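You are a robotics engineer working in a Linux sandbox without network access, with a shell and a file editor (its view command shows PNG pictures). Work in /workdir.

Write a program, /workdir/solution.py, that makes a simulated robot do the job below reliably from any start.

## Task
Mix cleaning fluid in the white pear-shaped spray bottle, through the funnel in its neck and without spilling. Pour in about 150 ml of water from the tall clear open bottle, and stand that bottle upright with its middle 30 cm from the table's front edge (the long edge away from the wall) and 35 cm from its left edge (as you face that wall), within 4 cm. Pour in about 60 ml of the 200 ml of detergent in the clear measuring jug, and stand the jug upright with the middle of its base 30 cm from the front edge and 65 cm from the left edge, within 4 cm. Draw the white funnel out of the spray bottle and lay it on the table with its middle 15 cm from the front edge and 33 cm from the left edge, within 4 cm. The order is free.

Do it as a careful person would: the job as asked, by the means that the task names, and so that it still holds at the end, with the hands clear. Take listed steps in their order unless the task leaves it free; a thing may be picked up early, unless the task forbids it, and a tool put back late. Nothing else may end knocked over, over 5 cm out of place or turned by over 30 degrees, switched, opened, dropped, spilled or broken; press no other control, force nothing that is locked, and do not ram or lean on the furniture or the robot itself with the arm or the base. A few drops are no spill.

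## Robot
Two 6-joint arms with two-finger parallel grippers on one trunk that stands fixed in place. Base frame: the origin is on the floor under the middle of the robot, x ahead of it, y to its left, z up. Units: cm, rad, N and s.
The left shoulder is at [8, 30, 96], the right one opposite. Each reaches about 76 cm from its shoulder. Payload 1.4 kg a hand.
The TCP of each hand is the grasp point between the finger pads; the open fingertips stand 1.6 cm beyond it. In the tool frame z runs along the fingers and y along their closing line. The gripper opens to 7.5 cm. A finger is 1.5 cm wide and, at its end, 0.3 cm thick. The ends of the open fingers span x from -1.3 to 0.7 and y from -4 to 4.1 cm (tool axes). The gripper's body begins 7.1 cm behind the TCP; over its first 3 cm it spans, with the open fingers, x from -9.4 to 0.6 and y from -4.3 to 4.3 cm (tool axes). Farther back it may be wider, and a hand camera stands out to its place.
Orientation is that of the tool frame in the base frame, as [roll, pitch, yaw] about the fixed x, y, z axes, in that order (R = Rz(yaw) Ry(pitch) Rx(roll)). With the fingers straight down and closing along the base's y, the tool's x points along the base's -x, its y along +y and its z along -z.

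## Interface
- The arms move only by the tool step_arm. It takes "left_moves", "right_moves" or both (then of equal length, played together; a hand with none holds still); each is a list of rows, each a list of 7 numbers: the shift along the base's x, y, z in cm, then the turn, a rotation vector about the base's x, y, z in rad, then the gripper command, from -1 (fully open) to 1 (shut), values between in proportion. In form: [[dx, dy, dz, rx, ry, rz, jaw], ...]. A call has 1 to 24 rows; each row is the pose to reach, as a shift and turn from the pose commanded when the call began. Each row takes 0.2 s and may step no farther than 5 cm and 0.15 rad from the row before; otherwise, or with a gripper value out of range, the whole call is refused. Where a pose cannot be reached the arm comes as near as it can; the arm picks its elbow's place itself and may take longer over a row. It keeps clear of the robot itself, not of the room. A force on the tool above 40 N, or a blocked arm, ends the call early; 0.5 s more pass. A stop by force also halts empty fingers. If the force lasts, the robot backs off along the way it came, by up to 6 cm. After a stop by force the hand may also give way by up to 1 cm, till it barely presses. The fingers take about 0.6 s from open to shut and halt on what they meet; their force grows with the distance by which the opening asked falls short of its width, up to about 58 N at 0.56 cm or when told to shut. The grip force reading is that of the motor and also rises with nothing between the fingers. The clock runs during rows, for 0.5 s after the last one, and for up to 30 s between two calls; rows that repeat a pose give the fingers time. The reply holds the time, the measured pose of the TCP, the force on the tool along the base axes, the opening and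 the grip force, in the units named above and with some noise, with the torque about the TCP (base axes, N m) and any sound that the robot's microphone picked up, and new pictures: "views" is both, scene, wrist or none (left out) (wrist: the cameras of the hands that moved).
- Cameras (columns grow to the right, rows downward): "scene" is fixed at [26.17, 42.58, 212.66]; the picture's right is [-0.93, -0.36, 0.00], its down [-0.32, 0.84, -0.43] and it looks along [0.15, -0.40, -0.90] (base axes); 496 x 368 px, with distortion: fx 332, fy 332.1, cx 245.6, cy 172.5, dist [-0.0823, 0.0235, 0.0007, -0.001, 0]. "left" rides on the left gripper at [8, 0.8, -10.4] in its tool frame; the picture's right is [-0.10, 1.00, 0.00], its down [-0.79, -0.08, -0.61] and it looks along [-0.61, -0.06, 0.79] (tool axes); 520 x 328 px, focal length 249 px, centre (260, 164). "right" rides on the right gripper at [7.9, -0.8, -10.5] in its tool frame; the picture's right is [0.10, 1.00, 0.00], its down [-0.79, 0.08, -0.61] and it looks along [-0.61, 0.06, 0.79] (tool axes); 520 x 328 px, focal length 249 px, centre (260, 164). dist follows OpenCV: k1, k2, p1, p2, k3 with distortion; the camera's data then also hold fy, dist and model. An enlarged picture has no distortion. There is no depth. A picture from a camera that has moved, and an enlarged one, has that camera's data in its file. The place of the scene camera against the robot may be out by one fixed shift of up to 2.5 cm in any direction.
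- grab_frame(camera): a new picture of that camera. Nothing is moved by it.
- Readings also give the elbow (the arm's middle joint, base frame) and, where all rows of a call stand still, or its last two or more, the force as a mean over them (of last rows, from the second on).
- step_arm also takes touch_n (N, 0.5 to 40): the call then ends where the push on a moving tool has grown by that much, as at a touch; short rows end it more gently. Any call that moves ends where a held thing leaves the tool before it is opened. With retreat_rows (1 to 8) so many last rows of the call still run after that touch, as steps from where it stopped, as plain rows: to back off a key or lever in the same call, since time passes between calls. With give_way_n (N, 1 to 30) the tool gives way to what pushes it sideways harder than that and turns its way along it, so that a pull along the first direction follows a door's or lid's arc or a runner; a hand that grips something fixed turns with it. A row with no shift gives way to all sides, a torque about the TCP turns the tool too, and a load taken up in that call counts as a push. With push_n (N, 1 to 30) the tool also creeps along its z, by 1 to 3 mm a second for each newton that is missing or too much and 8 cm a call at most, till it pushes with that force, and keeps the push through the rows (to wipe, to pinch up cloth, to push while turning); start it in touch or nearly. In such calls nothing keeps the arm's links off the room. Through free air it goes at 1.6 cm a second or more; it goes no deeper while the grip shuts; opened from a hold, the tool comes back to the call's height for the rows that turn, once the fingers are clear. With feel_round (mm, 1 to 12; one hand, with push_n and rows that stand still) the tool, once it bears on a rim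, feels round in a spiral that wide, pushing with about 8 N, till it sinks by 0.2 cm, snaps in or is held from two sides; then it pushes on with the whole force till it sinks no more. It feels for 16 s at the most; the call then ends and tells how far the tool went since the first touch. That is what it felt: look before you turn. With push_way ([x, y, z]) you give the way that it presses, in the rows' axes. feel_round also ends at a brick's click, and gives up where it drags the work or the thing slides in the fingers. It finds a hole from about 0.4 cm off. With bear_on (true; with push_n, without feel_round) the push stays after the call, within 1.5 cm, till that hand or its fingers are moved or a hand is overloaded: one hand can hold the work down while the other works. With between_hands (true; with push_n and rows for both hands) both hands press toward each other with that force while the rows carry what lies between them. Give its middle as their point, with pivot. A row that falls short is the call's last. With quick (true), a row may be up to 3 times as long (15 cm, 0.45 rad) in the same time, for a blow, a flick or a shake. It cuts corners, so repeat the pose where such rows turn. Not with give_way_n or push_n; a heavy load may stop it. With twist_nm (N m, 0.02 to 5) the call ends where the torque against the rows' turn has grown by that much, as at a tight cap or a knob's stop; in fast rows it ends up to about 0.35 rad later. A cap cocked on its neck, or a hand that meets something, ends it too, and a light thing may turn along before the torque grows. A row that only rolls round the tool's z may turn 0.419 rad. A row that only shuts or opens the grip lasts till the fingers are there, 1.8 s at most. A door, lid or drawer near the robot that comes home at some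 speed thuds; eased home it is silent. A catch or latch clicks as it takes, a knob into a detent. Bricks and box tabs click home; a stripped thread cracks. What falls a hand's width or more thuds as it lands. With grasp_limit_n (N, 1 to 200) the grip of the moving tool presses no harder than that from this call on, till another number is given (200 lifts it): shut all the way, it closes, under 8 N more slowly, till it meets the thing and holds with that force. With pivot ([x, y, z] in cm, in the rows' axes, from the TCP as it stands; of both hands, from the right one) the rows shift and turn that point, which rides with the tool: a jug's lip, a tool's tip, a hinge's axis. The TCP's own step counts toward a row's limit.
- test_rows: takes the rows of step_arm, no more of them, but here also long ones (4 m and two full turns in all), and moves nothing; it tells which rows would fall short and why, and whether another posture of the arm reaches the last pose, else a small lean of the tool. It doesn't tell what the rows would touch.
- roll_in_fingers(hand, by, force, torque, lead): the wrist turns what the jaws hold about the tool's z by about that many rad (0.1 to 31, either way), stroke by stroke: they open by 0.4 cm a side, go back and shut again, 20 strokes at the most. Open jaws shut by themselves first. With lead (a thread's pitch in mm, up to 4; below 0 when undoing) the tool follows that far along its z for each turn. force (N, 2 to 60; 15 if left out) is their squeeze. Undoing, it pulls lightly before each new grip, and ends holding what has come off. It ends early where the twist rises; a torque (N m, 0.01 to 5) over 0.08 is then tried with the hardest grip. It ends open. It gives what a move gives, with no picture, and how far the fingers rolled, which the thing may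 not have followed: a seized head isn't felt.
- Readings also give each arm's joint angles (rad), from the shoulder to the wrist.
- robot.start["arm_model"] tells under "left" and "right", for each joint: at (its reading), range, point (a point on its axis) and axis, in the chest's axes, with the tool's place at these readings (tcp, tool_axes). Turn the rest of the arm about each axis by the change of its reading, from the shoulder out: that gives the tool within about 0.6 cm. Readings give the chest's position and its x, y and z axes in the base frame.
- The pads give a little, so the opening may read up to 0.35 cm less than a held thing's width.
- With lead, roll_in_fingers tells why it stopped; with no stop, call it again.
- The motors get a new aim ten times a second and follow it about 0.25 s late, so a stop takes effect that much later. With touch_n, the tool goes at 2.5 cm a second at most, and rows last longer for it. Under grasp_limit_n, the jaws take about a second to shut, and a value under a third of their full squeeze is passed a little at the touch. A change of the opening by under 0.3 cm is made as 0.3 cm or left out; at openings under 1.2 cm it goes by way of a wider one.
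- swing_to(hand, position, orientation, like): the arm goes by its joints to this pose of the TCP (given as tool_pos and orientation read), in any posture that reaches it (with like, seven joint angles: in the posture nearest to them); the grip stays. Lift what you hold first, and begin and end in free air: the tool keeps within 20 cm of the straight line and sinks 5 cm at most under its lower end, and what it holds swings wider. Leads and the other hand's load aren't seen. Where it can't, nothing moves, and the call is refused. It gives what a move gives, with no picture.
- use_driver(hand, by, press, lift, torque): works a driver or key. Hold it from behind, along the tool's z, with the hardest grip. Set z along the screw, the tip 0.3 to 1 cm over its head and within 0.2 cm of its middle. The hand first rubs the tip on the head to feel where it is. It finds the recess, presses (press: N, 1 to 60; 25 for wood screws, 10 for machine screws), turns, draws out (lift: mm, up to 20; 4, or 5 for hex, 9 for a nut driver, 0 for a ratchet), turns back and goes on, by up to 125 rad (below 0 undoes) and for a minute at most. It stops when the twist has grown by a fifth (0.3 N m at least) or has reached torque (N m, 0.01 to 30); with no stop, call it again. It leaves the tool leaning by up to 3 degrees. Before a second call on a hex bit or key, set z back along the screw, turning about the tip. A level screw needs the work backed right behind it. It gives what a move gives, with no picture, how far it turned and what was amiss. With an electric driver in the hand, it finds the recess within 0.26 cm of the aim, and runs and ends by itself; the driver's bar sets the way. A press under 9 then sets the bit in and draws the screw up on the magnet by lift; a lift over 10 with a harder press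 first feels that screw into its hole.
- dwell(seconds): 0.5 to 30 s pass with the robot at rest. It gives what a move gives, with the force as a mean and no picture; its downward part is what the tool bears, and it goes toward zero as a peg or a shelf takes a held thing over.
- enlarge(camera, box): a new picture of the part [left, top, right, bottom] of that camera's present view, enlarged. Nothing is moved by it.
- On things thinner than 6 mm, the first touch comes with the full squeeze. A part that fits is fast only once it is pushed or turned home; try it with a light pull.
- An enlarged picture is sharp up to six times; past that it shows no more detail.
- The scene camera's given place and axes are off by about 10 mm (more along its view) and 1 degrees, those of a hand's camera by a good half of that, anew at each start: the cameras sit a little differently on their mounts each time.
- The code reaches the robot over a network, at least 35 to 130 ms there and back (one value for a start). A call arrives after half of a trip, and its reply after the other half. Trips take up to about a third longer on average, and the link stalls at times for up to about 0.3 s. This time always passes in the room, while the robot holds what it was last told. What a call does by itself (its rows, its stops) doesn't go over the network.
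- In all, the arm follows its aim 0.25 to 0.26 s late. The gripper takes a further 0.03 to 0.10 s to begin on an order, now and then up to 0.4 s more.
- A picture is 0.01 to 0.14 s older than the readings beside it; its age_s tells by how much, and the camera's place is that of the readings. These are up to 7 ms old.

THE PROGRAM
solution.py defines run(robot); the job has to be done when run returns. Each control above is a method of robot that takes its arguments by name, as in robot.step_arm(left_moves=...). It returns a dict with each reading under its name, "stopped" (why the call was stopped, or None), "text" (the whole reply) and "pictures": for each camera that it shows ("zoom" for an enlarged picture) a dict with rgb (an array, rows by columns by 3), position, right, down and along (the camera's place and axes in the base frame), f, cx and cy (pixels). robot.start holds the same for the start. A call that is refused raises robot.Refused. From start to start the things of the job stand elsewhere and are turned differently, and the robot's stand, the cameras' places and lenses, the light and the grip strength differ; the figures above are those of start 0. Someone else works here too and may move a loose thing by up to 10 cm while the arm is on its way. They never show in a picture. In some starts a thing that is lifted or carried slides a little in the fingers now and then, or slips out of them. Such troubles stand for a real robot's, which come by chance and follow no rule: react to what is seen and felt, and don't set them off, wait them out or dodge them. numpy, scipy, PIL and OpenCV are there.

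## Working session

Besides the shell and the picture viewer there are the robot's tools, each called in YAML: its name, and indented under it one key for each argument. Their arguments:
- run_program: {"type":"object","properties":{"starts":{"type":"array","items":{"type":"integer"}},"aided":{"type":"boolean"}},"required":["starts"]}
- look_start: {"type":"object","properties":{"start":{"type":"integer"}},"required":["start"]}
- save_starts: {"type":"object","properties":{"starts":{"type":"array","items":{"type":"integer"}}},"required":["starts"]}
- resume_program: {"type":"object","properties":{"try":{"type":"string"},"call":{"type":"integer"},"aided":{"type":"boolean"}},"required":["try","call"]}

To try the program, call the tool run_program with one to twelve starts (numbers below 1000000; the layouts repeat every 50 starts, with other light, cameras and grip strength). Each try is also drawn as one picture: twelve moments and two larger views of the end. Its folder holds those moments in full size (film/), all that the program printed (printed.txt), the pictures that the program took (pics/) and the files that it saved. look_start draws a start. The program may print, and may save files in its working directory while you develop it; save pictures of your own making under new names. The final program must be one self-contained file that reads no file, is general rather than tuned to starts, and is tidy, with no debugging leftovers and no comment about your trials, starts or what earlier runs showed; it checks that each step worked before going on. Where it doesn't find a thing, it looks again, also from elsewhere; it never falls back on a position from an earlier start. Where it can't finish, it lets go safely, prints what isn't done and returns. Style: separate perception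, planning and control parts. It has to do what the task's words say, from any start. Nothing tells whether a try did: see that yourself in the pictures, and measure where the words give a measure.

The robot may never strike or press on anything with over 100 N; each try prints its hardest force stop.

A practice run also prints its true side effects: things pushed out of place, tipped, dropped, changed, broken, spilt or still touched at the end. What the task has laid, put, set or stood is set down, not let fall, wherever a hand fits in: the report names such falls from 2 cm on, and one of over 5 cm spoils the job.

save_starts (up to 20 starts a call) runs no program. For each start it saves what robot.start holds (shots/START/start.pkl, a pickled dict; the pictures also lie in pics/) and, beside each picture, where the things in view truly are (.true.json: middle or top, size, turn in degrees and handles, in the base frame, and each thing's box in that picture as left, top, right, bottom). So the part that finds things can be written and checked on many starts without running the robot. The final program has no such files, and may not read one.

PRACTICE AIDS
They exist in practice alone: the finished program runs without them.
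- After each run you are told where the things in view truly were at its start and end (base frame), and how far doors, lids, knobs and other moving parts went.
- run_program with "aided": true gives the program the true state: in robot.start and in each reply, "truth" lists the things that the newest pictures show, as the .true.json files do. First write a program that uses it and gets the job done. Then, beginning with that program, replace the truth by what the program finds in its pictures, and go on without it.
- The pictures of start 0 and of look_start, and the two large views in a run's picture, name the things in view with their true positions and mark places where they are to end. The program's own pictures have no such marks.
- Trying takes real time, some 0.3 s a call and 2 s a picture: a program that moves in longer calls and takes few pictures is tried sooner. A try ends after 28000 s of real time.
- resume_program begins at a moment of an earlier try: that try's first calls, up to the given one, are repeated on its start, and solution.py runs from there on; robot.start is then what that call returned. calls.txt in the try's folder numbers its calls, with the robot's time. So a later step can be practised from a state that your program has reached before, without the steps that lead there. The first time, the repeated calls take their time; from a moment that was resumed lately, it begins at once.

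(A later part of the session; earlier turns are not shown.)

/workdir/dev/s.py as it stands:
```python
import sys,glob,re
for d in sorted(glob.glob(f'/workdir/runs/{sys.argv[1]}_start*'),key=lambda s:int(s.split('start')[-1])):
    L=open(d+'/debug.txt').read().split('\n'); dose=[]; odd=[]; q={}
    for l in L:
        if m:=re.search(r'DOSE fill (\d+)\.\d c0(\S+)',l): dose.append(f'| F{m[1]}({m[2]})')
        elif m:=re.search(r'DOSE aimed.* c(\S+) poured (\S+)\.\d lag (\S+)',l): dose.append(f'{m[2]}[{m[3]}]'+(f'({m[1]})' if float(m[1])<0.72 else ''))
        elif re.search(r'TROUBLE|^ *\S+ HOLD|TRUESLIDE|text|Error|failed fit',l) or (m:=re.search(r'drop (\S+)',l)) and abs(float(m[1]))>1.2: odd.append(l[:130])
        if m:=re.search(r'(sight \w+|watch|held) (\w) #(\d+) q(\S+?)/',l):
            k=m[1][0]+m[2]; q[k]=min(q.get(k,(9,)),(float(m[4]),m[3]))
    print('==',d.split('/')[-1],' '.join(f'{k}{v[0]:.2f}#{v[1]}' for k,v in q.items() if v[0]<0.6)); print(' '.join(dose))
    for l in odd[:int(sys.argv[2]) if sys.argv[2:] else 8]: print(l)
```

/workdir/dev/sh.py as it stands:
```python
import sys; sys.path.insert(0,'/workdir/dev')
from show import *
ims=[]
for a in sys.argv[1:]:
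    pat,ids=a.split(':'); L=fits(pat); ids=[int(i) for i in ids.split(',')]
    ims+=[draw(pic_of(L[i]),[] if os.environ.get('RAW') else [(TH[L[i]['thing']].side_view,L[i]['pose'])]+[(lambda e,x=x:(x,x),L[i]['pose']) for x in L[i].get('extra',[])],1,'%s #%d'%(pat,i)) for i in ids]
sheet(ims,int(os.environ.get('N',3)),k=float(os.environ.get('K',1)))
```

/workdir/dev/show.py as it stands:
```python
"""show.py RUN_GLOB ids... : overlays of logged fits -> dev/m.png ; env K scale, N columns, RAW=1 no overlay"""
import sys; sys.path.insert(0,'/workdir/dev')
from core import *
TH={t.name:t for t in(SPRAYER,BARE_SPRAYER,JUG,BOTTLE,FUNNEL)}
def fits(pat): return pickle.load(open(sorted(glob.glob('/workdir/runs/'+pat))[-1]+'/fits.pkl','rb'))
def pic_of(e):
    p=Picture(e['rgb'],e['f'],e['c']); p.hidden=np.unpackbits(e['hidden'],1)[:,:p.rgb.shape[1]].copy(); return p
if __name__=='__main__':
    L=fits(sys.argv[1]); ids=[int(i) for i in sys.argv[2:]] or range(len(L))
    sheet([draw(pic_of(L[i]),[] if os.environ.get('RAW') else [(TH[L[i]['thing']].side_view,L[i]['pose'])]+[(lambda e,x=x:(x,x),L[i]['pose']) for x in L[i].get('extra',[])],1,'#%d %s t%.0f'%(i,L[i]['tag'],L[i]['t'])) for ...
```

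run_program:
  starts: [21,22,24,25,26,27,28,29,30,31,32,33]
  aided: true

```text
start 21: the program ran to its end; ended at 485 s after 433 calls; force stops 0; side effects: none; picture: runs/029_start21/film.png
truly, at the start (base frame, cm): water bottle middle [55.9, 24.3, 103.4], turned -2.0 degrees; spray bottle middle [56.7, -2.9, 100.2], turned 97.0 degrees; brown table top [74.5, -15.0, 92.0], turned -90.0 degrees; measuring jug middle [46.0, -26.7, 99.2], turned -179.0 degrees; funnel middle [56.8, -3.8, 109.4], turned 97.0 degrees; spray head middle [65.3, -42.0, 93.5], turned to -0.0 degrees (shut 0.0, open 360.0); spray nozzle middle [67.7, -46.2, 93.0], turned to 90.0 degrees (shut 0.0, open 180.0); spray head collar middle [68.1, -39.6, 93.8], turned 130.0 degrees
truly, at the end (base frame, cm): water bottle middle [64.6, 9.6, 103.4], turned -22.0 degrees; spray bottle middle [56.6, -2.4, 100.2], turned 97.0 degrees; brown table top [74.5, -15.0, 92.0], turned -90.0 degrees; measuring jug middle [64.7, -22.3, 99.2], turned -70.0 degrees; funnel middle [49.1, 11.8, 94.2], turned 28.0 degrees; spray head middle [65.3, -42.0, 93.5], turned to -0.0 degrees (shut 0.0, open 360.0); spray head collar middle [68.1, -39.6, 93.8], turned 130.0 degrees; spray nozzle middle [67.7, -46.2, 93.0], turned to 90.0 degrees (shut 0.0, open 180.0); spray head trigger middle [69.6, -43.3, 93.4], turned to -0.0 degrees (shut 0.0, open 20.0)
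truly, parts that move: spray head turns from 0 (shut) to 360 (open) degrees: -0 at the start, -0 to -0 on the way, -0 at the end; spray nozzle turns from 0 (shut) to 180 (open) degrees: 90 at the start, 90 to 90 on the way, 90 at the end; spray head trigger turns from 0 (shut) to 20 (open) degrees: -0 at the start, -0 to -0 on the way, -0 at the end; dip tube turns from 0 (shut) to 60 (open) degrees: 0 at the start, 0 to 0 on the way, 0 at the end; dip tube turns from 0 (shut) to 60 (open) degrees: 0 at the start, 0 to 0 on the way, 0 at the end; dip tube turns from 0 (shut) to 60 (open) degrees: -0.6 at the start, -0.6 to -0.6 on the way, -0.6 at the end; dip tube turns from 0 (shut) to 60 (open) degrees: -0 at the start, -0 to -0 on the way, -0 at the end; dip tube turns from 0 (shut) to 60 (open) degrees: -0.6 at the start, -0.6 to -0.6 on the way, -0.6 at the end
Trying again, as the right arm stopped: stopped in row 14 (right hand): the arm was blocked; the commanded pose is now the measured one.
Trying again, as the right arm does not reach that far.
Trying again, as the fingers missed the funnel.
Trying again, as the fingers missed the funnel.
Poured about 148 ml of water.
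Poured about 58 ml of detergent.
All done.

start 22: the program ran to its end; ended at 763 s after 592 calls; force stops 0; side effects: none; picture: runs/029_start22/film.png
truly, at the start (base frame, cm): water bottle middle [55.5, 16.1, 103.4], turned 104.0 degrees; spray bottle middle [55.0, -9.0, 100.2], turned -90.0 degrees; brown table top [74.5, -20.0, 92.0], turned -90.0 degrees; measuring jug middle [50.0, -35.6, 99.2], turned 172.0 degrees; funnel middle [55.0, -8.1, 109.4], turned -90.0 degrees; spray head middle [65.3, -47.0, 93.5], turned to -0.0 degrees (shut 0.0, open 360.0)
truly, at the end (base frame, cm): water bottle middle [64.7, 4.3, 103.4], turned 93.0 degrees; spray bottle middle [55.1, -9.1, 100.2], turned -90.0 degrees; brown table top [74.5, -20.0, 92.0], turned -90.0 degrees; measuring jug middle [64.6, -27.1, 99.2], turned -75.0 degrees; funnel middle [48.8, 5.2, 94.2], turned 59.0 degrees; spray head middle [65.3, -47.0, 93.5], turned to -0.0 degrees (shut 0.0, open 360.0); spray head collar middle [68.1, -44.6, 93.8], turned 130.0 degrees
truly, parts that move: spray head turns from 0 (shut) to 360 (open) degrees: -0 at the start, -0 to -0 on the way, -0 at the end; spray head trigger turns from 0 (shut) to 20 (open) degrees: -0 at the start, -0 to -0 on the way, -0 at the end; spray nozzle turns from 0 (shut) to 180 (open) degrees: 90 at the start, 90 to 90 on the way, 90 at the end; dip tube turns from 0 (shut) to 60 (open) degrees: -0.4 at the start, -0.4 to 0 on the way, -0 at the end
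Trying again, as the water bottle slid in the fingers.
Trying again, as the water bottle slid in the fingers.
Trying again, as the level in the water bottle does not show.
Poured about 154 ml of water.
Poured about 60 ml of detergent.
All done.

start 24: the program ran to its end; ended at 354 s after 285 calls; force stops 0; side effects: none; picture: runs/029_start24/film.png
truly, at the start (base frame, cm): water bottle middle [54.2, 19.2, 103.4], turned -54.0 degrees; spray bottle middle [52.6, -2.1, 100.2], turned 172.0 degrees; brown table top [74.5, -15.0, 92.0], turned -90.0 degrees; measuring jug middle [57.8, -27.8, 99.2], turned -98.0 degrees; funnel middle [53.5, -2.2, 109.4], turned 173.0 degrees; spray head middle [65.3, -42.0, 93.5], turned to -0.0 degrees (shut 0.0, open 360.0)
truly, at the end (base frame, cm): water bottle middle [65.0, 9.6, 103.4], turned -69.0 degrees; spray bottle middle [52.6, -2.1, 100.2], turned 172.0 degrees; brown table top [74.5, -15.0, 92.0], turned -90.0 degrees; measuring jug middle [65.5, -21.7, 99.2], turned -67.0 degrees; funnel middle [48.8, 11.2, 94.1], turned -164.0 degrees; spray head middle [65.3, -42.0, 93.5], turned to -0.0 degrees (shut 0.0, open 360.0); spray head collar middle [68.1, -39.6, 93.8], turned 130.0 degrees
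truly, parts that move: spray head turns from 0 (shut) to 360 (open) degrees: -0 at the start, -0 to -0 on the way, -0 at the end; spray nozzle turns from 0 (shut) to 180 (open) degrees: 90 at the start, 90 to 90 on the way, 90 at the end; spray head trigger turns from 0 (shut) to 20 (open) degrees: -0 at the start, -0 to -0 on the way, -0 at the end; dip tube turns from 0 (shut) to 60 (open) degrees: -0.6 at the start, -0.6 to -0.6 on the way, -0.6 at the end; dip tube turns from 0 (shut) to 60 (open) degrees: -0 at the start, -0 to -0 on the way, -0 at the end; dip tube turns from 0 (shut) to 60 (open) degrees: -0 at the start, -0 to -0 on the way, -0 at the end; dip tube turns from 0 (shut) to 60 (open) degrees: -0.3 at the start, -0.3 to -0.3 on the way, -0.3 at the end
Poured about 161 ml of water.
Poured about 58 ml of detergent.
All done.

start 25: the program ran to its end; ended at 308 s after 265 calls; force stops 0; side effects: none; picture: runs/029_start25/film.png
truly, at the start (base frame, cm): water bottle middle [57.5, 22.3, 103.4], turned -44.0 degrees; spray bottle middle [59.1, -2.4, 100.2], turned 0.0 degrees; brown table top [74.5, -15.0, 92.0], turned -90.0 degrees; measuring jug middle [51.7, -28.5, 99.2], turned -81.0 degrees; funnel middle [58.2, -2.4, 109.4], turned 0.0 degrees; spray head middle [65.3, -42.0, 93.5], turned to -0.0 degrees (shut 0.0, open 360.0)
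truly, at the end (base frame, cm): water bottle middle [65.2, 9.6, 103.4], turned -65.0 degrees; spray bottle middle [59.4, -2.5, 100.2], turned 1.0 degrees; brown table top [74.5, -15.0, 92.0], turned -90.0 degrees; measuring jug middle [65.2, -21.7, 99.2], turned -76.0 degrees; funnel middle [49.6, 12.0, 94.2], turned 37.0 degrees; spray head middle [65.3, -42.0, 93.5], turned to -0.0 degrees (shut 0.0, open 360.0); spray head collar middle [68.1, -39.6, 93.8], turned 130.0 degrees
truly, parts that move: spray head turns from 0 (shut) to 360 (open) degrees: -0 at the start, -0 to -0 on the way, -0 at the end; spray nozzle turns from 0 (shut) to 180 (open) degrees: 90 at the start, 90 to 90 on the way, 90 at the end; spray head trigger turns from 0 (shut) to 20 (open) degrees: -0 at the start, -0 to -0 on the way, -0 at the end; dip tube turns from 0 (shut) to 60 (open) degrees: 0 at the start, 0 to 0 on the way, -0 at the end
Poured about 144 ml of water.
Poured about 57 ml of detergent.
All done.

start 26: the program ran to its end; ended at 368 s after 302 calls; force stops 0; side effects: none; picture: runs/029_start26/film.png
truly, at the start (base frame, cm): water bottle middle [47.1, 20.6, 103.4], turned -94.0 degrees; spray bottle middle [49.2, -6.2, 100.2], turned 90.0 degrees; brown table top [69.5, -20.0, 92.0], turned -90.0 degrees; measuring jug middle [43.4, -28.4, 99.2], turned -173.0 degrees; funnel middle [49.2, -7.1, 109.4], turned 90.0 degrees; spray head middle [60.3, -47.0, 93.5], turned to -0.0 degrees (shut 0.0, open 360.0); spray head collar middle [63.1, -44.6, 93.8], turned 130.0 degrees; spray head trigger middle [64.6, -48.3, 93.4], turned to -0.0 degrees (shut 0.0, open 20.0)
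truly, at the end (base frame, cm): water bottle middle [59.5, 4.2, 103.4], turned -123.0 degrees; spray bottle middle [49.3, -6.8, 100.2], turned 88.0 degrees; brown table top [69.5, -20.0, 92.0], turned -90.0 degrees; measuring jug middle [60.3, -26.4, 99.2], turned -76.0 degrees; funnel middle [44.2, 6.4, 94.1], turned -152.0 degrees; spray head middle [60.3, -47.0, 93.5], turned to -0.0 degrees (shut 0.0, open 360.0); spray head collar middle [63.1, -44.6, 93.8], turned 130.0 degrees; spray head trigger middle [64.6, -48.3, 93.4], turned to -0.0 degrees (shut 0.0, open 20.0)
truly, parts that move: spray head turns from 0 (shut) to 360 (open) degrees: -0 at the start, -0 to -0 on the way, -0 at the end; spray head trigger turns from 0 (shut) to 20 (open) degrees: -0 at the start, -0 to -0 on the way, -0 at the end; spray nozzle turns from 0 (shut) to 180 (open) degrees: 90 at the start, 90 to 90 on the way, 90 at the end
Poured about 146 ml of water.
Poured about 59 ml of detergent.
All done.

start 27: the program ran to its end; ended at 322 s after 291 calls; force stops 0; side effects: none; picture: runs/029_start27/film.png
truly, at the start (base frame, cm): water bottle middle [58.6, 22.0, 103.4], turned -72.0 degrees; spray bottle middle [57.4, -4.5, 100.2], turned -89.0 degrees; brown table top [74.5, -15.0, 92.0], turned -90.0 degrees; measuring jug middle [42.8, -22.1, 99.2], turned -178.0 degrees; funnel middle [57.4, -3.6, 109.4], turned -89.0 degrees; spray head middle [65.3, -42.0, 93.5], turned to -0.0 degrees (shut 0.0, open 360.0); spray head collar middle [68.1, -39.6, 93.8], turned 130.0 degrees
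truly, at the end (base frame, cm): water bottle middle [64.5, 9.1, 103.4], turned -93.0 degrees; spray bottle middle [57.4, -4.5, 100.2], turned -90.0 degrees; brown table top [74.5, -15.0, 92.0], turned -90.0 degrees; measuring jug middle [64.8, -21.2, 99.2], turned -68.0 degrees; funnel middle [49.9, 11.4, 94.2], turned -101.0 degrees; spray head middle [65.3, -42.0, 93.5], turned to -0.0 degrees (shut 0.0, open 360.0); spray head collar middle [68.1, -39.6, 93.8], turned 130.0 degrees; spray nozzle middle [67.7, -46.2, 93.0], turned to 90.0 degrees (shut 0.0, open 180.0); spray head trigger middle [69.6, -43.3, 93.4], turned to -0.0 degrees (shut 0.0, open 20.0)
truly, parts that move: spray head turns from 0 (shut) to 360 (open) degrees: -0 at the start, -0 to -0 on the way, -0 at the end; spray head trigger turns from 0 (shut) to 20 (open) degrees: -0 at the start, -0 to -0 on the way, -0 at the end; spray nozzle turns from 0 (shut) to 180 (open) degrees: 90 at the start, 90 to 90 on the way, 90 at the end
Poured about 147 ml of water.
Poured about 58 ml of detergent.
All done.

start 28: the program ran to its end; ended at 652 s after 564 calls; force stops 0; side effects: none; picture: runs/029_start28/film.png
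truly, at the start (base frame, cm): water bottle middle [53.5, 12.5, 103.4], turned 50.0 degrees; spray bottle middle [55.0, -4.0, 100.2], turned -90.0 degrees; brown table top [74.5, -15.0, 92.0], turned -90.0 degrees; measuring jug middle [45.5, -30.6, 99.2], turned -175.0 degrees; funnel middle [55.0, -3.1, 109.4], turned -90.0 degrees; spray head middle [65.3, -42.0, 93.5], turned to -0.0 degrees (shut 0.0, open 360.0)
truly, at the end (base frame, cm): water bottle middle [44.4, 28.1, 103.4], turned 76.0 degrees; spray bottle middle [55.0, -4.0, 100.2], turned -90.0 degrees; brown table top [74.5, -15.0, 92.0], turned -90.0 degrees; measuring jug middle [65.5, -21.4, 99.2], turned -50.0 degrees; funnel middle [55.0, -3.1, 109.4], turned -90.0 degrees; spray head middle [65.3, -42.0, 93.5], turned to -0.0 degrees (shut 0.0, open 360.0); spray head collar middle [68.1, -39.6, 93.8], turned 130.0 degrees
truly, parts that move: spray head turns from 0 (shut) to 360 (open) degrees: -0 at the start, -0 to -0 on the way, -0 at the end; spray head trigger turns from 0 (shut) to 20 (open) degrees: -0 at the start, -0 to -0 on the way, -0 at the end; spray nozzle turns from 0 (shut) to 180 (open) degrees: 90 at the start, 90 to 90 on the way, 90 at the end; dip tube turns from 0 (shut) to 60 (open) degrees: -0.4 at the start, -0.4 to -0.4 on the way, -0.4 at the end; dip tube turns from 0 (shut) to 60 (open) degrees: -0 at the start, -0 to -0 on the way, -0 at the end
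Trying again, as the left arm stopped: stopped in row 11 (left hand): the arm was blocked; the commanded pose is now the measured one.
Trying again, as the left arm stopped: stopped in row 11 (left hand): the arm was blocked; the commanded pose is now the measured one.
Trying again, as the water bottle slid in the fingers.
Trying again, as the left arm stopped: stopped in row 16 (left hand): the arm was blocked; the commanded pose is now the measured one.
Trying again, as the left arm does not reach that far.
Trying again, as the left arm stopped: stopped in row 15 (left hand): the arm was blocked; the commanded pose is now the measured one.
Trying again, as the water bottle slid in the fingers.
Trying again, as the water bottle slid in the fingers.
Trying again, as the left arm stopped: stopped in row 17 (left hand): the arm was blocked; the commanded pose is now the measured one.
Giving up, as the water bottle could not be dealt with.
Poured about 54 ml of water.
Poured about 58 ml of detergent.
Not done: pouring the water, putting the water bottle in its place, putting the funnel in its place.

start 29: the program ran to its end; ended at 205 s after 158 calls; force stops 0; side effects: water bottle tipped; spilled 236 ml or g; spray bottle was pushed out of place; something was spilt; picture: runs/029_start29/film.png
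truly, at the start (base frame, cm): water bottle middle [51.6, 19.3, 103.4], turned -143.0 degrees; spray bottle middle [50.0, 1.0, 100.2], turned -90.0 degrees; brown table top [69.5, -10.0, 92.0], turned -90.0 degrees; measuring jug middle [42.7, -15.0, 99.2], turned 174.0 degrees; funnel middle [50.0, 1.9, 109.4], turned -90.0 degrees; spray head middle [60.3, -37.0, 93.5], turned to -0.0 degrees (shut 0.0, open 360.0); spray nozzle middle [62.7, -41.2, 93.0], turned to 90.0 degrees (shut 0.0, open 180.0); spray head collar middle [63.1, -34.6, 93.8], turned 130.0 degrees; spray head trigger middle [64.6, -38.3, 93.4], turned to -0.0 degrees (shut 0.0, open 20.0)
truly, at the end (base frame, cm): water bottle middle [53.8, 17.6, 94.9], turned -96.0 degrees; spray bottle middle [45.5, -6.1, 100.2], turned -82.0 degrees; brown table top [69.5, -10.0, 92.0], turned -90.0 degrees; measuring jug middle [42.2, -16.4, 99.2], turned 178.0 degrees; funnel middle [45.4, -5.2, 109.4], turned -82.0 degrees; spray head middle [60.3, -37.0, 93.5], turned to -0.0 degrees (shut 0.0, open 360.0); spray head collar middle [63.1, -34.6, 93.8], turned 130.0 degrees; spray nozzle middle [62.7, -41.2, 93.0], turned to 90.0 degrees (shut 0.0, open 180.0); spray head trigger middle [64.6, -38.3, 93.4], turned to -0.0 degrees (shut 0.0, open 20.0)
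truly, parts that move: spray head turns from 0 (shut) to 360 (open) degrees: -0 at the start, -0 to -0 on the way, -0 at the end; spray nozzle turns from 0 (shut) to 180 (open) degrees: 90 at the start, 90 to 90 on the way, 90 at the end; spray head trigger turns from 0 (shut) to 20 (open) degrees: -0 at the start, -0 to -0 on the way, -0 at the end
Trying again, as the left arm stopped: stopped in row 6 (left hand): the held thing left the tool; the commanded pose is now the measured one.
Giving up, as the water bottle could not be dealt with.
Poured about 0 ml of water.
Poured about 0 ml of detergent.
Not done: pouring the water, pouring the detergent, putting the water bottle in its place, putting the measuring jug in its place, putting the funnel in its place.

start 30: the program ran to its end; ended at 409 s after 360 calls; force stops 0; side effects: none; picture: runs/029_start30/film.png
truly, at the start (base frame, cm): water bottle middle [51.2, 11.1, 103.4], turned -156.0 degrees; spray bottle middle [50.0, -9.0, 100.2], turned -90.0 degrees; brown table top [69.5, -20.0, 92.0], turned -90.0 degrees; measuring jug middle [45.3, -26.0, 99.2], turned -1.0 degrees; funnel middle [50.0, -8.1, 109.4], turned -90.0 degrees; spray head middle [60.3, -47.0, 93.5], turned to -0.0 degrees (shut 0.0, open 360.0); spray head collar middle [63.1, -44.6, 93.8], turned 130.0 degrees; spray nozzle middle [62.7, -51.2, 93.0], turned to 90.0 degrees (shut 0.0, open 180.0); spray head trigger middle [64.6, -48.3, 93.4], turned to -0.0 degrees (shut 0.0, open 20.0)
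truly, at the end (base frame, cm): water bottle middle [61.0, 3.4, 103.4], turned -148.0 degrees; spray bottle middle [48.6, -9.7, 100.2], turned -97.0 degrees; brown table top [69.5, -20.0, 92.0], turned -90.0 degrees; measuring jug middle [60.0, -26.8, 99.2], turned -87.0 degrees; funnel middle [44.8, 7.0, 94.2], turned 62.0 degrees; spray head middle [60.3, -47.0, 93.5], turned to -0.0 degrees (shut 0.0, open 360.0); spray head collar middle [63.1, -44.6, 93.8], turned 130.0 degrees; spray nozzle middle [62.7, -51.2, 93.0], turned to 90.0 degrees (shut 0.0, open 180.0); spray head trigger middle [64.6, -48.3, 93.4], turned to -0.0 degrees (shut 0.0, open 20.0)
truly, parts that move: spray head turns from 0 (shut) to 360 (open) degrees: -0 at the start, -0 to -0 on the way, -0 at the end; spray nozzle turns from 0 (shut) to 180 (open) degrees: 90 at the start, 90 to 90 on the way, 90 at the end; spray head trigger turns from 0 (shut) to 20 (open) degrees: -0 at the start, -0 to -0 on the way, -0 at the end; dip tube turns from 0 (shut) to 60 (open) degrees: -0 at the start, -0 to -0 on the way, -0 at the end; dip tube turns from 0 (shut) to 60 (open) degrees: 0 at the start, 0 to 0 on the way, 0 at the end; dip tube turns from 0 (shut) to 60 (open) degrees: 0 at the start, 0 to 0 on the way, 0 at the end; dip tube turns from 0 (shut) to 60 (open) degrees: -0 at the start, -0 to -0 on the way, -0 at the end; dip tube turns from 0 (shut) to 60 (open) degrees: -0.6 at the start, -0.6 to -0.6 on the way, -0.6 at the end
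Trying again, as the water bottle slid in the fingers.
Poured about 141 ml of water.
Poured about 62 ml of detergent.
All done.

start 31: the program ran to its end; ended at 407 s after 350 calls; force stops 0; side effects: none; picture: runs/029_start31/film.png
truly, at the start (base frame, cm): water bottle middle [50.9, 18.9, 103.4], turned 62.0 degrees; spray bottle middle [53.1, -2.1, 100.2], turned 97.0 degrees; brown table top [74.5, -15.0, 92.0], turned -90.0 degrees; measuring jug middle [55.1, -24.2, 99.2], turned -86.0 degrees; funnel middle [53.2, -3.0, 109.4], turned 97.0 degrees; spray head middle [65.3, -42.0, 93.5], turned to -0.0 degrees (shut 0.0, open 360.0)
truly, at the end (base frame, cm): water bottle middle [64.5, 10.0, 103.4], turned 54.0 degrees; spray bottle middle [53.2, -2.1, 100.2], turned 96.0 degrees; brown table top [74.5, -15.0, 92.0], turned -90.0 degrees; measuring jug middle [64.8, -21.7, 99.2], turned -58.0 degrees; funnel middle [46.6, 11.7, 94.2], turned -175.0 degrees; spray head middle [65.3, -42.0, 93.5], turned to -0.0 degrees (shut 0.0, open 360.0); spray head collar middle [68.1, -39.6, 93.8], turned 130.0 degrees
truly, parts that move: spray head turns from 0 (shut) to 360 (open) degrees: -0 at the start, -0 to -0 on the way, -0 at the end; spray nozzle turns from 0 (shut) to 180 (open) degrees: 90 at the start, 90 to 90 on the way, 90 at the end; spray head trigger turns from 0 (shut) to 20 (open) degrees: -0 at the start, -0 to -0 on the way, -0 at the end; dip tube turns from 0 (shut) to 60 (open) degrees: -0 at the start, -0 to -0 on the way, -0 at the end
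Trying again, as the water bottle slid in the fingers.
Poured about 159 ml of water.
Poured about 59 ml of detergent.
All done.

start 32: the program ran to its end; ended at 351 s after 275 calls; force stops 0; side effects: none; picture: runs/029_start32/film.png
truly, at the start (base frame, cm): water bottle middle [54.7, 25.1, 103.4], turned -96.0 degrees; spray bottle middle [56.8, -1.5, 100.2], turned -93.0 degrees; brown table top [74.5, -15.0, 92.0], turned -90.0 degrees; measuring jug middle [49.3, -24.8, 99.2], turned 88.0 degrees; funnel middle [56.9, -0.6, 109.4], turned -93.0 degrees; spray head middle [65.3, -42.0, 93.5], turned to -0.0 degrees (shut 0.0, open 360.0)
truly, at the end (base frame, cm): water bottle middle [64.2, 10.0, 103.4], turned -142.0 degrees; spray bottle middle [57.1, -1.7, 100.2], turned -93.0 degrees; brown table top [74.5, -15.0, 92.0], turned -90.0 degrees; measuring jug middle [62.5, -19.2, 99.2], turned 149.0 degrees; funnel middle [50.6, 11.6, 94.2], turned -97.0 degrees; spray head middle [65.3, -42.0, 93.5], turned to -0.0 degrees (shut 0.0, open 360.0); spray head collar middle [68.1, -39.6, 93.8], turned 130.0 degrees; spray nozzle middle [67.7, -46.2, 93.0], turned to 90.0 degrees (shut 0.0, open 180.0); spray head trigger middle [69.6, -43.3, 93.4], turned to -0.0 degrees (shut 0.0, open 20.0)
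truly, parts that move: spray head turns from 0 (shut) to 360 (open) degrees: -0 at the start, -0 to -0 on the way, -0 at the end; spray head trigger turns from 0 (shut) to 20 (open) degrees: -0 at the start, -0 to -0 on the way, -0 at the end; spray nozzle turns from 0 (shut) to 180 (open) degrees: 90 at the start, 90 to 90 on the way, 90 at the end; dip tube turns from 0 (shut) to 60 (open) degrees: -0.6 at the start, -0.6 to -0.6 on the way, -0.6 at the end; dip tube turns from 0 (shut) to 60 (open) degrees: -0 at the start, -0 to -0 on the way, -0 at the end; dip tube turns from 0 (shut) to 60 (open) degrees: -0.6 at the start, -0.6 to -0.6 on the way, -0.6 at the end
Poured about 149 ml of water.
Poured about 59 ml of detergent.
All done.

start 33: the program ran to its end; ended at 338 s after 270 calls; force stops 0; side effects: spray bottle was pushed out of place; picture: runs/029_start33/film.png
truly, at the start (base frame, cm): water bottle middle [51.5, 22.6, 103.4], turned 174.0 degrees; spray bottle middle [49.2, 2.3, 100.2], turned -103.0 degrees; brown table top [69.5, -10.0, 92.0], turned -90.0 degrees; measuring jug middle [41.3, -21.0, 99.2], turned 85.0 degrees; funnel middle [49.4, 3.2, 109.4], turned -103.0 degrees; spray head middle [60.3, -37.0, 93.5], turned to -0.0 degrees (shut 0.0, open 360.0); spray nozzle middle [62.7, -41.2, 93.0], turned to 90.0 degrees (shut 0.0, open 180.0); spray head collar middle [63.1, -34.6, 93.8], turned 130.0 degrees; spray head trigger middle [64.6, -38.3, 93.4], turned to -0.0 degrees (shut 0.0, open 20.0)
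truly, at the end (base frame, cm): water bottle middle [58.6, 14.6, 103.4], turned 145.0 degrees; spray bottle middle [50.2, 1.3, 100.2], turned -134.0 degrees; measuring jug middle [57.6, -14.8, 99.2], turned 129.0 degrees; funnel middle [46.1, 16.3, 94.2], turned -33.0 degrees; spray head middle [60.3, -37.0, 93.5], turned to -0.0 degrees (shut 0.0, open 360.0); spray head collar middle [63.1, -34.6, 93.8], turned 130.0 degrees; spray nozzle middle [62.7, -41.2, 93.0], turned to 90.0 degrees (shut 0.0, open 180.0); spray head trigger middle [64.6, -38.3, 93.4], turned to -0.0 degrees (shut 0.0, open 20.0)
truly, parts that move: spray head turns from 0 (shut) to 360 (open) degrees: -0 at the start, -0 to -0 on the way, -0 at the end; spray nozzle turns from 0 (shut) to 180 (open) degrees: 90 at the start, 90 to 90 on the way, 90 at the end; spray head trigger turns from 0 (shut) to 20 (open) degrees: -0 at the start, -0 to -0 on the way, -0 at the end; dip tube turns from 0 (shut) to 60 (open) degrees: -0.4 at the start, -0.4 to -0 on the way, -0 at the end
Poured about 146 ml of water.
Poured about 68 ml of detergent.
All done.
```

```bash
cd /workdir; python dev/s.py 029; grep -h " lead " runs/029*/debug.txt | awk '{print $3}' | sort -n | tr '\n' ' '; grep -h "shut .* F " runs/029*/debug.txt | awk '{print $5}' | tr '\n' ' '
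```

```text
== 029_start21 sS0.45#51 sJ0.53#25
| F264(.91) 72[-1.6] 135[-1.8] 147[-1.9] | F197(.97) | F203(.97) 16[-1.7] 33[-1.7] 49[-1.3] 57[-1.1]
242.3   text: ['stopped in row 2 (right hand): the arm was blocked; the commanded pose is now the measured one']
243.1 TROUBLE the right arm stopped: stopped in row 2 (right hand): the arm was blocked; the commanded pose is now the measured on
246.4   text: ['stopped in row 11 (right hand): the arm was blocked; the commanded pose is now the measured one']
247.2 TROUBLE the right arm stopped: stopped in row 11 (right hand): the arm was blocked; the commanded pose is now the measured o
251.2   text: ['stopped in row 14 (right hand): the arm was blocked; the commanded pose is now the measured one']
252.0 TROUBLE the right arm stopped: stopped in row 14 (right hand): the arm was blocked; the commanded pose is now the measured o
377.2 TROUBLE the right arm does not reach that far
407.5 TROUBLE the fingers missed the funnel
== 029_start22 sS0.57#106 wW0.58#10 sJ0.53#25 hF0.55#107
| F261(.86) | F238(.86) | F204(.98) 14[-0.4] 32[-0.4] 49[-0.2] 55[0.4] 60[0.2] | F238(.62) | F201(.89) 61[0.4] 100[0.3] 135[0.1] 137[0.3] 154[-0.1]
 77.6 HOLD [-0.  -0.5 -1.2] [0. 0. 0.] tilt 46.4/46 err [0.7 1.  1.2]
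 77.6 TROUBLE the water bottle slid in the fingers
 97.0 HOLD [ 0.  -0.1  1.6] [0. 0. 0.] tilt 2.1/2 err [-0.5 -0.  -0.4]
170.3 HOLD [-0.  -0.5 -1.1] [0. 0. 0.] tilt 46.4/45 err [0.8 1.6 1.1]
170.3 TROUBLE the water bottle slid in the fingers
373.1 TROUBLE the level in the water bottle does not show
411.5 TROUBLE the level in the water bottle does not show
415.9 TROUBLE the level in the water bottle does not show
== 029_start24 
| F261(.91) 31[0.3] 90[0.5] 126[0.8] 161[0.8] | F201(.98) 8[0.6] 18[2.1] 41[1.1] 51[1.6] 57[1.8]
== 029_start25 sS0.54#41 sJ0.59#26
| F263(.92) 28[0.8] 103[0.3] 144[0.3] | F203(.97) 12[0.0] 30[-0.0] 50[-0.3] 56[0.1]
== 029_start26 sS0.58#52 sJ0.54#34
| F261(.89) 18[0.9] 93[0.4] 140[0.2] 146[0.2] | F206(.99) 20[-1.5] 36[-1.1] 49[-0.6] 58[-0.6]
== 029_start27 sS0.56#44 sJ0.47#27
| F256(.90) 53[-0.3] 112[-0.3] 146[-0.7] | F198(.97) 31[-3.6] 46[-3.0] 58[-2.9]
== 029_start28 sW0.56#0 sJ0.49#9 sS0.58#107 wJ0.55#26 wW0.55#108
| F217(.96) 14[-0.3] 37[-1.2] 54[-1.8] 53[-1.0] 55[-0.3] 57[-0.0] | F260(.82)
 33.7   text: ['stopped in row 11 (left hand): the arm was blocked; the commanded pose is now the measured one']
 34.5 TROUBLE the left arm stopped: stopped in row 11 (left hand): the arm was blocked; the commanded pose is now the measured one
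 36.7   text: ['stopped in row 5 (left hand): the arm was blocked; the commanded pose is now the measured one']
 37.5 TROUBLE the left arm stopped: stopped in row 5 (left hand): the arm was blocked; the commanded pose is now the measured one
 42.8   text: ['stopped in row 5 (left hand): the arm was blocked; the commanded pose is now the measured one']
 43.7 TROUBLE the left arm stopped: stopped in row 5 (left hand): the arm was blocked; the commanded pose is now the measured one
 50.5   text: ['stopped in row 5 (left hand): the arm was blocked; the commanded pose is now the measured one']
 51.4 TROUBLE the left arm stopped: stopped in row 5 (left hand): the arm was blocked; the commanded pose is now the measured one
== 029_start29 

 34.2   TRUESLIDE W [ 5.7 -0.5 -0. ] 5.58 5.5 tilt 1.2/4 err [ 0.8 -0.7  5.8]
 41.5   text: ['stopped in row 6 (left hand): the held thing left the tool; the commanded pose is now the measured one']
 42.4 TROUBLE the left arm stopped: stopped in row 6 (left hand): the held thing left the tool; the commanded pose is now the meas
 54.1 TROUBLE something holds the left hand back
 58.5 TROUBLE something holds the left hand back
 62.7   TRUESLIDE W [ 0.  -0.3  2.7] 3.7 3.7 tilt 15.0/14 err [ 0.7  1.6 10.5]
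 64.8 TROUBLE something holds the left hand back
 69.8 TROUBLE something holds the left hand back
== 029_start30 sS0.54#61 wW0.56#30 sJ0.57#41 hF0.48#62
| F261(.90) 43[0.0] 84[1.6] 141[1.5] | F214(.98) 31[-3.5] 48[-3.3] 54[-2.5] 62[-3.0]
 53.0 HOLD [ 0.  -0.3 -1. ] [0. 0. 0.] tilt 44.3/44 err [1.  0.9 1. ]
 53.0 TROUBLE the water bottle slid in the fingers
392.4 TROUBLE the spray bottle has moved
== 029_start31 sS0.42#59
| F268(.92) 5[1.8] | F200(.89) 115[-1.4] 158[-1.5] | F210(.98) 14[-0.4] 31[-0.2] 47[0.2] 56[0.7] 59[0.8]
115.5 HOLD [0.  1.  1.1] [0. 0. 0.] tilt 44.0/44 err [ 0.   0.6 -0.3]
115.5 TROUBLE the water bottle slid in the fingers
== 029_start32 sS0.48#43 wW0.54#4 hF0.56#44
| F257(.85) 63[-0.6](0.70) 110[-0.6] 140[-1.0] 149[-1.0] 16[-0.7] 33[-0.6] 49[-0.2] 59[-0.3]
== 029_start33 sS0.44#41 wW0.51#4 sJ0.57#24 wJ0.50#38
| F248(.91) 42[0.3](0.70) 112[0.4] 145[0.3] | F199(.95) 16[-0.7] 21[1.5] 44[0.7] 53[0.9] 67[-0.7]
lead lead lead lead lead lead lead lead lead lead lead lead lead lead lead lead lead lead lead lead lead 4.2 4.2 4.2 4.3 4.3 4.3 4.4 4.5 4.5 4.5 4.5 4.5 4.5 4.6 4.6 4.6 4.7 4.7 4.8 4.8 4.8 5.1 6.3 7.0 7.2 7.3 0.0 0.0 0.35 0.49 0.38 0.53 0.46 0.47 0.43 0.38 0.53 0.28 
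```

```bash
cd /workdir/runs; awk '$1+0>7 && $1+0<60' 029_start28/debug.txt | grep -v -e TROUBLE | cut -c1-200; grep " lead " 029_start28/debug.txt | grep -v STAY; echo; awk '$1+0>225 && $1+0<253' 029_start21/debug.txt | grep -v -e TROUBLE | cut -c1-220
```

```text
  7.7 calibrate right q0.97 [ 0.7 -0.1 -0.4] [-0.   0.2 -0.2]
  7.7   scene: S q0.88 [ 21.14 -48.81] yaw 90 
  7.7   scene: J q0.80 [ 13.1 -75.3] yaw 5 
  7.7   scene: W q0.50 [ 19.57 -32.47] yaw 0 
  7.7 plan handle the water bottle left cost 2.5 [ 54.6  13.5 103.7] az-19 pitch10
 14.4 sight left W #0 q0.56/0.56/-0.07 surprise 4.15 bias [ 1.4  2.  -0.9] [3.4 7.3 0.9]
 18.3 sight left W #1 q0.78/0.78/0.33 surprise 1.90 bias [ 2.5  1.5 -2.4] [3.9 9.1 0.7]
 21.3 sight left W #2 q0.84/0.84/0.79 surprise 0.52 bias [ 2.5  1.4 -2.9] [3.5 8.4 0.7]
 24.3 sight left W #3 q0.84/0.84/0.84 surprise 0.33 bias [ 2.4  1.3 -3.3] [3.  7.5 0.7]
 30.3 shut left W 5.63 [ 54.7  13.6 103.7] az-19 pitch11 off [ 0. -0. -0.] [ 0.2 -0.2  0.1]
 33.7   text: ['stopped in row 11 (left hand): the arm was blocked; the commanded pose is now the measured one']
 33.7 STAY lead [ 0.5 -0.2  6.7] [ -4.2 -10.8  -0.2] joints [0.37, 0.002, 0.0, 2.108, -0.391, 1.588, 0.005] cmd [-0.37 -0.04  2.07 -0.52  0.01 -0.  ] [0.7, 0.2, -1.7] [0.01, 0.02, 0.03] trim [ 0. -0. 
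 36.7   text: ['stopped in row 5 (left hand): the arm was blocked; the commanded pose is now the measured one']
 36.7 STAY lead [ 0.5 -0.1  6.7] [ -3.9 -10.9   0.1] joints [0.37, 0.003, 0.0, 2.105, -0.384, 1.583, 0.007] cmd [-0.37 -0.04  2.07 -0.51  0.01 -0.  ] [-0.7, 1.3, -2.1] [0.01, -0.05, -0.03] trim [0. 0.
 42.8   text: ['stopped in row 5 (left hand): the arm was blocked; the commanded pose is now the measured one']
 42.8 STAY lead [0.6 0.1 4.5] [-2.  -8.4 -0. ] joints [0.283, 0.405, 0.0, 1.656, -0.382, 1.323, -0.033] cmd [-0.28  0.39  1.64 -0.5  -0.25  0.04] [-0.9, 0.4, -0.8] [0.01, 0.05, -0.04] trim [0. 0. 0.] 
 50.5   text: ['stopped in row 5 (left hand): the arm was blocked; the commanded pose is now the measured one']
 50.5 STAY lead [0.7 0.1 4.9] [ -0.3 -10.4   0.1] joints [-0.017, -0.452, 0.0, 2.478, -0.321, 1.536, 0.038] cmd [ 0.02 -0.47  2.46 -0.47 -0.04 -0.05] [0.0, 0.4, -1.3] [0.04, 0.0, 0.0] trim [0. 0. 0.] 
 57.0   text: ['stopped in row 5 (left hand): the arm was blocked; the commanded pose is now the measured one']
 57.0 STAY lead [ 0.6 -0.3  4.8] [-3.4 -9.2 -0.1] joints [0.382, -0.323, 0.0, 2.414, -0.405, 1.597, 0.007] cmd [-0.39 -0.34  2.39 -0.54  0.03 -0.  ] [0.4, 0.6, -0.5] [-0.02, 0.01, -0.02] trim [0. 0. 0
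151.0   lead 4.8 [-0.  -0.2  4.8] [-2.5 -6.8 -0.2] friction 1.0

228.6 stance [112. -12.] eye [ 19. -10. 109.]
236.8 sight left S #32 q0.80/0.80/0.76 surprise 0.62 bias [-1.1 -1.5 -0.1] [ 1.5 -1.2 -1.2]
236.8 watch J #33 q0.80/0.86/0.35 in tool [0.3 0.2 0.9] [-5.2  1.7 -4.1] tilt 44.6/46 err [-0.7  0.2  0.7]
236.8 GAUGE J #33 197.3 c0.97 expected 200
236.8 DOSE fill 197.3 c0.97
242.3   text: ['stopped in row 2 (right hand): the arm was blocked; the commanded pose is now the measured one']
242.3 STAY lead [-2.1 -0.7  6.7] [  5.5 -11.8  -0.2] joints [0.463, 0.288, 0.0, 1.159, 0.04, 2.084, -1.07] cmd [ 0.47  0.25  1.12 -0.12 -0.52 -1.08] [0.9, -0.6, -2.0] [-0.07, 0.04, 0.06] trim [-0.5 -0.1  0.8] [ 0.1 -0.8 
246.4   text: ['stopped in row 11 (right hand): the arm was blocked; the commanded pose is now the measured one']
246.4 STAY lead [-1.1 -0.4  6.9] [  5.  -12.2  -0. ] joints [0.333, 0.291, 0.0, 1.119, 0.216, 1.946, -0.75] cmd [ 0.33  0.26  1.07  0.07 -0.38 -0.74] [0.3, 0.5, -0.8] [-0.12, -0.05, -0.02] trim [0. 0. 0.] [0. 0. 0.]
251.2   text: ['stopped in row 14 (right hand): the arm was blocked; the commanded pose is now the measured one']
251.2 STAY lead [-1.1 -0.5  7. ] [  4.8 -12.3   0.1] joints [0.291, 0.293, 0.0, 1.148, 0.225, 1.897, -0.656] cmd [ 0.29  0.25  1.12  0.08 -0.32 -0.64] [0.2, 0.2, -1.1] [-0.16, -0.09, 0.01] trim [0. 0. 0.] [0. 0. 0.]
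```

```bash
cd /workdir/runs; awk '$1+0>20 && $1+0<66' 029_start29/debug.txt | cut -c1-170; echo; grep -E "MOVED|stance" 029_start33/debug.txt | cut -c1-120; sed -n '/plan draw/,$p' 029_start33/debug.txt | cut -c1-150 | head -9
```

```text
 21.9 sight left W #2 q0.83/0.83/0.84 surprise 0.23 bias [-0.1 -0.9 -0. ] [-2.3  0.2 -0.3]
 27.8 shut left W 5.58 [ 52.6  18.1 103.9] az-14 pitch10 off [-0.   0.2  0.2] [ 0.4 -0.   0.2]
 30.6   lead 4.2 [ 0.6 -0.2  4.2] [-1.5 -6.6  0. ] friction 1.0
 30.6 drop 0.4 foot believed 94.3 true [94.1, 117.2] #3
 34.2   TRUESLIDE W [ 5.7 -0.5 -0. ] 5.58 5.5 tilt 1.2/4 err [ 0.8 -0.7  5.8]
 34.2 stance [-112.  -24.] eye [ 19. -14. 119.]
 41.5   text: ['stopped in row 6 (left hand): the held thing left the tool; the commanded pose is now the measured one']
 41.5 STAY lead [-0.2 -0.5  6.3] [ 24.9 -12.4   2.2] joints [0.237, 0.18, 0.0, 1.541, 0.148, 1.117, -0.497] cmd [-0.37  0.21  1.24  0.47 -0.14  0.91] [0.4, 1.0, -0.6] [0.
 42.4 TROUBLE the left arm stopped: stopped in row 6 (left hand): the held thing left the tool; the commanded pose is now the measured one
 44.4   move left [ 55.8  12.4 109.3] az-45 pitch12 miss [1.2 0.6 5.1] [  0.4 -10.7   1.1] load [3.27]
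 52.1   move left [ 52.7  19.1 107.4] az-9 pitch10 miss [1.1 0.2 7.4] [ -2.3 -13.2   0.8] load [3.27]
 54.1   lead 6.3 [-0.4 -0.3 -6.3] [ 1.7 10.6 -0.7] friction 1.0
 54.1   move left [ 52.7  19.1 105.4] az-9 pitch10 miss [1.  0.1 9.5] [ -3.2 -16.4   0.7] load [3.27]
 54.1 TROUBLE something holds the left hand back
 56.4   move left [ 60.1  14.4 107.4] az-19 pitch11 miss [0.3 0.3 7.3] [ -2.2 -11.9   0.8] load [3.27]
 58.5   lead 7.0 [-0.  -0.3 -7. ] [ 2.1 10.2 -0.7] friction 1.7
 58.5   move left [ 60.1  14.4 105.4] az-19 pitch11 miss [0.5 0.2 9.4] [ -3.2 -14.7   0.6] load [3.27]
 58.5 TROUBLE something holds the left hand back
 62.7   TRUESLIDE W [ 0.  -0.3  2.7] 3.7 3.7 tilt 15.0/14 err [ 0.7  1.6 10.5]
 62.7   move left [ 42.1  34.8 107.4] az10 pitch9 miss [ 1.2 -0.9  7.4] [ -1.2 -14.9  -1.7] load [3.27]
 64.8   move left [ 42.1  34.8 105.4] az10 pitch9 miss [ 1.  -0.7  9.4] [ -0.9 -18.2  -1.5] load [3.27]
 64.8 TROUBLE something holds the left hand back

 31.2 stance [-80. -24.] eye [ 29. -23. 114.]
174.8   scene: W q0.51 [ 29.3  -35.04] yaw -130 MOVED [-0.7 -0.   0. ] [0. 0. 0.] #23
198.1 stance [-32.   6.] eye [ 34.  40. 109.]
290.1   scene: J q0.88 [ 29.26 -65.56] yaw -52 MOVED [-0.7 -0.6  0. ] [  0.    0.  -22.1] #39
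326.6   scene: B q0.93 [ 20.98 -48.44] yaw 77 MOVED [ 1. -1. -0.] [0. 0. 0.] #47
337.4   scene: F q0.90 [ 18.07 -33.55] yaw 40 MOVED [ 0.8 -0.4  0. ] [ -8.3 -55.5 -41.5] #49
290.1 plan draw the funnel left cost 0.8 [ 44.6  -0.8 114.4] az-62 pitch26
295.6 sight left S #40 q0.62/0.62/0.16 surprise 1.88 bias [-1.6 -1.1  1.6] [-1.6 -1.1  0.5]
300.3 sight left S #41 q0.44/0.44/0.45 surprise 1.17 bias [-2.2 -0.2  1.5] [-2.  -0.2  0.6]
304.3 sight left S #42 q0.54/0.54/0.43 surprise 1.00 bias [-2.  -1.1  1.5] [-1.9 -1.1  0.5]
308.4 sight left S #43 q0.44/0.44/0.48 surprise 0.92 bias [-2.2 -0.5  1.5] [-1.9 -0.   0.5]
315.7 shut left F 0.28 [ 44.9  -0.8 114.7] az-61 pitch26 off [ 0.  -0.3  0.2] [-0.7 -0.3  0.3]
315.7 held F #44 q0.65/0.65/0.49 HOLD [ 0.1  0.3 -0.1] [ 0.7 -1.7  0.6] tilt 1.8/0 err [-0.9  0.9  0. ]
319.2 held F #45 q0.74/0.74/0.68  tilt 9.5/7 err [-0.5  1.  -0. ]
326.6 held F #46 q0.64/0.64/0.13 HOLD [-0.3 -0.3  0.2] [-3.8 -0.5 -0.2] tilt 67.6/69 err [-0.8  0.5  0. ]
```

```bash
cd /workdir; ls runs/029_start33/pics | tail -4; sed -n '/plan draw/,$p' runs/029_start21/debug.txt | grep -E "sight|shut|plan" | cut -c1-130; grep "S #59" runs/029_start31/debug.txt; N=3 python dev/sh.py 029_start33:40,41,42,43,44,45 029_start21:51,55,59 029_start31:59 029_start32:43 029_start30:62
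```

```text
301_zoom.json
301_zoom.png
302_zoom.json
302_zoom.png
368.7 plan draw the funnel right cost 1.0 [ 52.5  -1.7 114.4] az48 pitch26
373.3 sight right S #50 q0.63/0.63/0.08 surprise 5.81 bias [-0.  -2.1 -2. ] [-5.2  8.1  0.5]
377.2 sight right S #51 q0.45/0.45/0.11 surprise 1.08 bias [ 0.2 -1.7 -3.1] [-6.2  8.2  0.5]
385.3 plan draw the funnel right cost 0.8 [ 56.5  -8.8 114.4] az6 pitch26
390.1 sight right S #52 q0.67/0.67/0.42 surprise 2.45 bias [-0.1 -1.6 -2.2] [-4.2  4.1  0.8]
393.7 sight right S #53 q0.65/0.65/0.51 surprise 0.52 bias [ 0.1 -1.2 -2.2] [-4.5  5.7  0.8]
397.3 sight right S #54 q0.69/0.69/0.67 surprise 1.14 bias [ 0.3 -0.9 -2.4] [-5.6  8.6  0.8]
400.2 sight right S #55 q0.56/0.56/0.43 surprise 0.74 bias [ 0.6 -1.  -2.5] [-5.   7.7  0.8]
407.5 shut right F 0.0 [ 56.8  -9.  115. ] az5 pitch26 off [ 0.2 -0.3  0.5] [ 0.1 -1.  -0.6]
415.0 plan draw the funnel right cost 0.8 [ 55.7  -8.8 114.4] az-3 pitch26
420.0 sight right S #56 q0.68/0.68/0.38 surprise 2.03 bias [ 0.4 -2.  -2.2] [-4.7  3.9  0.4]
423.4 sight right S #57 q0.63/0.63/0.43 surprise 0.61 bias [ 0.1 -1.8 -2.2] [-3.9  3.7  0.5]
425.4 sight right S #58 q0.62/0.62/0.63 surprise 0.05 bias [ 0.1 -1.8 -2.2] [-3.9  3.7  0.5]
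432.5 shut right F 0.0 [ 55.8  -8.9 115.3] az-3 pitch25 off [ 0.1 -0.1  0.8] [ 0.2 -2.1 -0.2]
440.1 plan draw the funnel right cost 1.0 [ 52.3  -1.8 114.4] az55 pitch26
444.6 sight right S #59 q0.65/0.65/0.14 surprise 2.07 bias [-0.  -2.1 -2. ] [-5.1  7.6  0.4]
448.8 sight right S #60 q0.51/0.51/0.05 surprise 1.08 bias [ 0.1 -2.3 -2.9] [-6.2  7.4  0.3]
451.6 sight right S #61 q0.61/0.61/0.41 surprise 1.52 bias [ 0.3 -2.  -3.2] [-9.4 10.2  0.3]
455.2 sight right S #62 q0.47/0.47/0.42 surprise 0.95 bias [ 0.4 -1.5 -3.3] [-8.6  9.6  0.4]
462.9 shut right F 0.35 [ 52.4  -1.7 114.5] az55 pitch27 off [ 0.  -0.   0.1] [-0.4 -0.  -0.1]
377.4 sight left S #59 q0.42/0.42/0.45 surprise 0.20 bias [ 1.8  0.7 -1.2] [4.  0.4 0.1]
```

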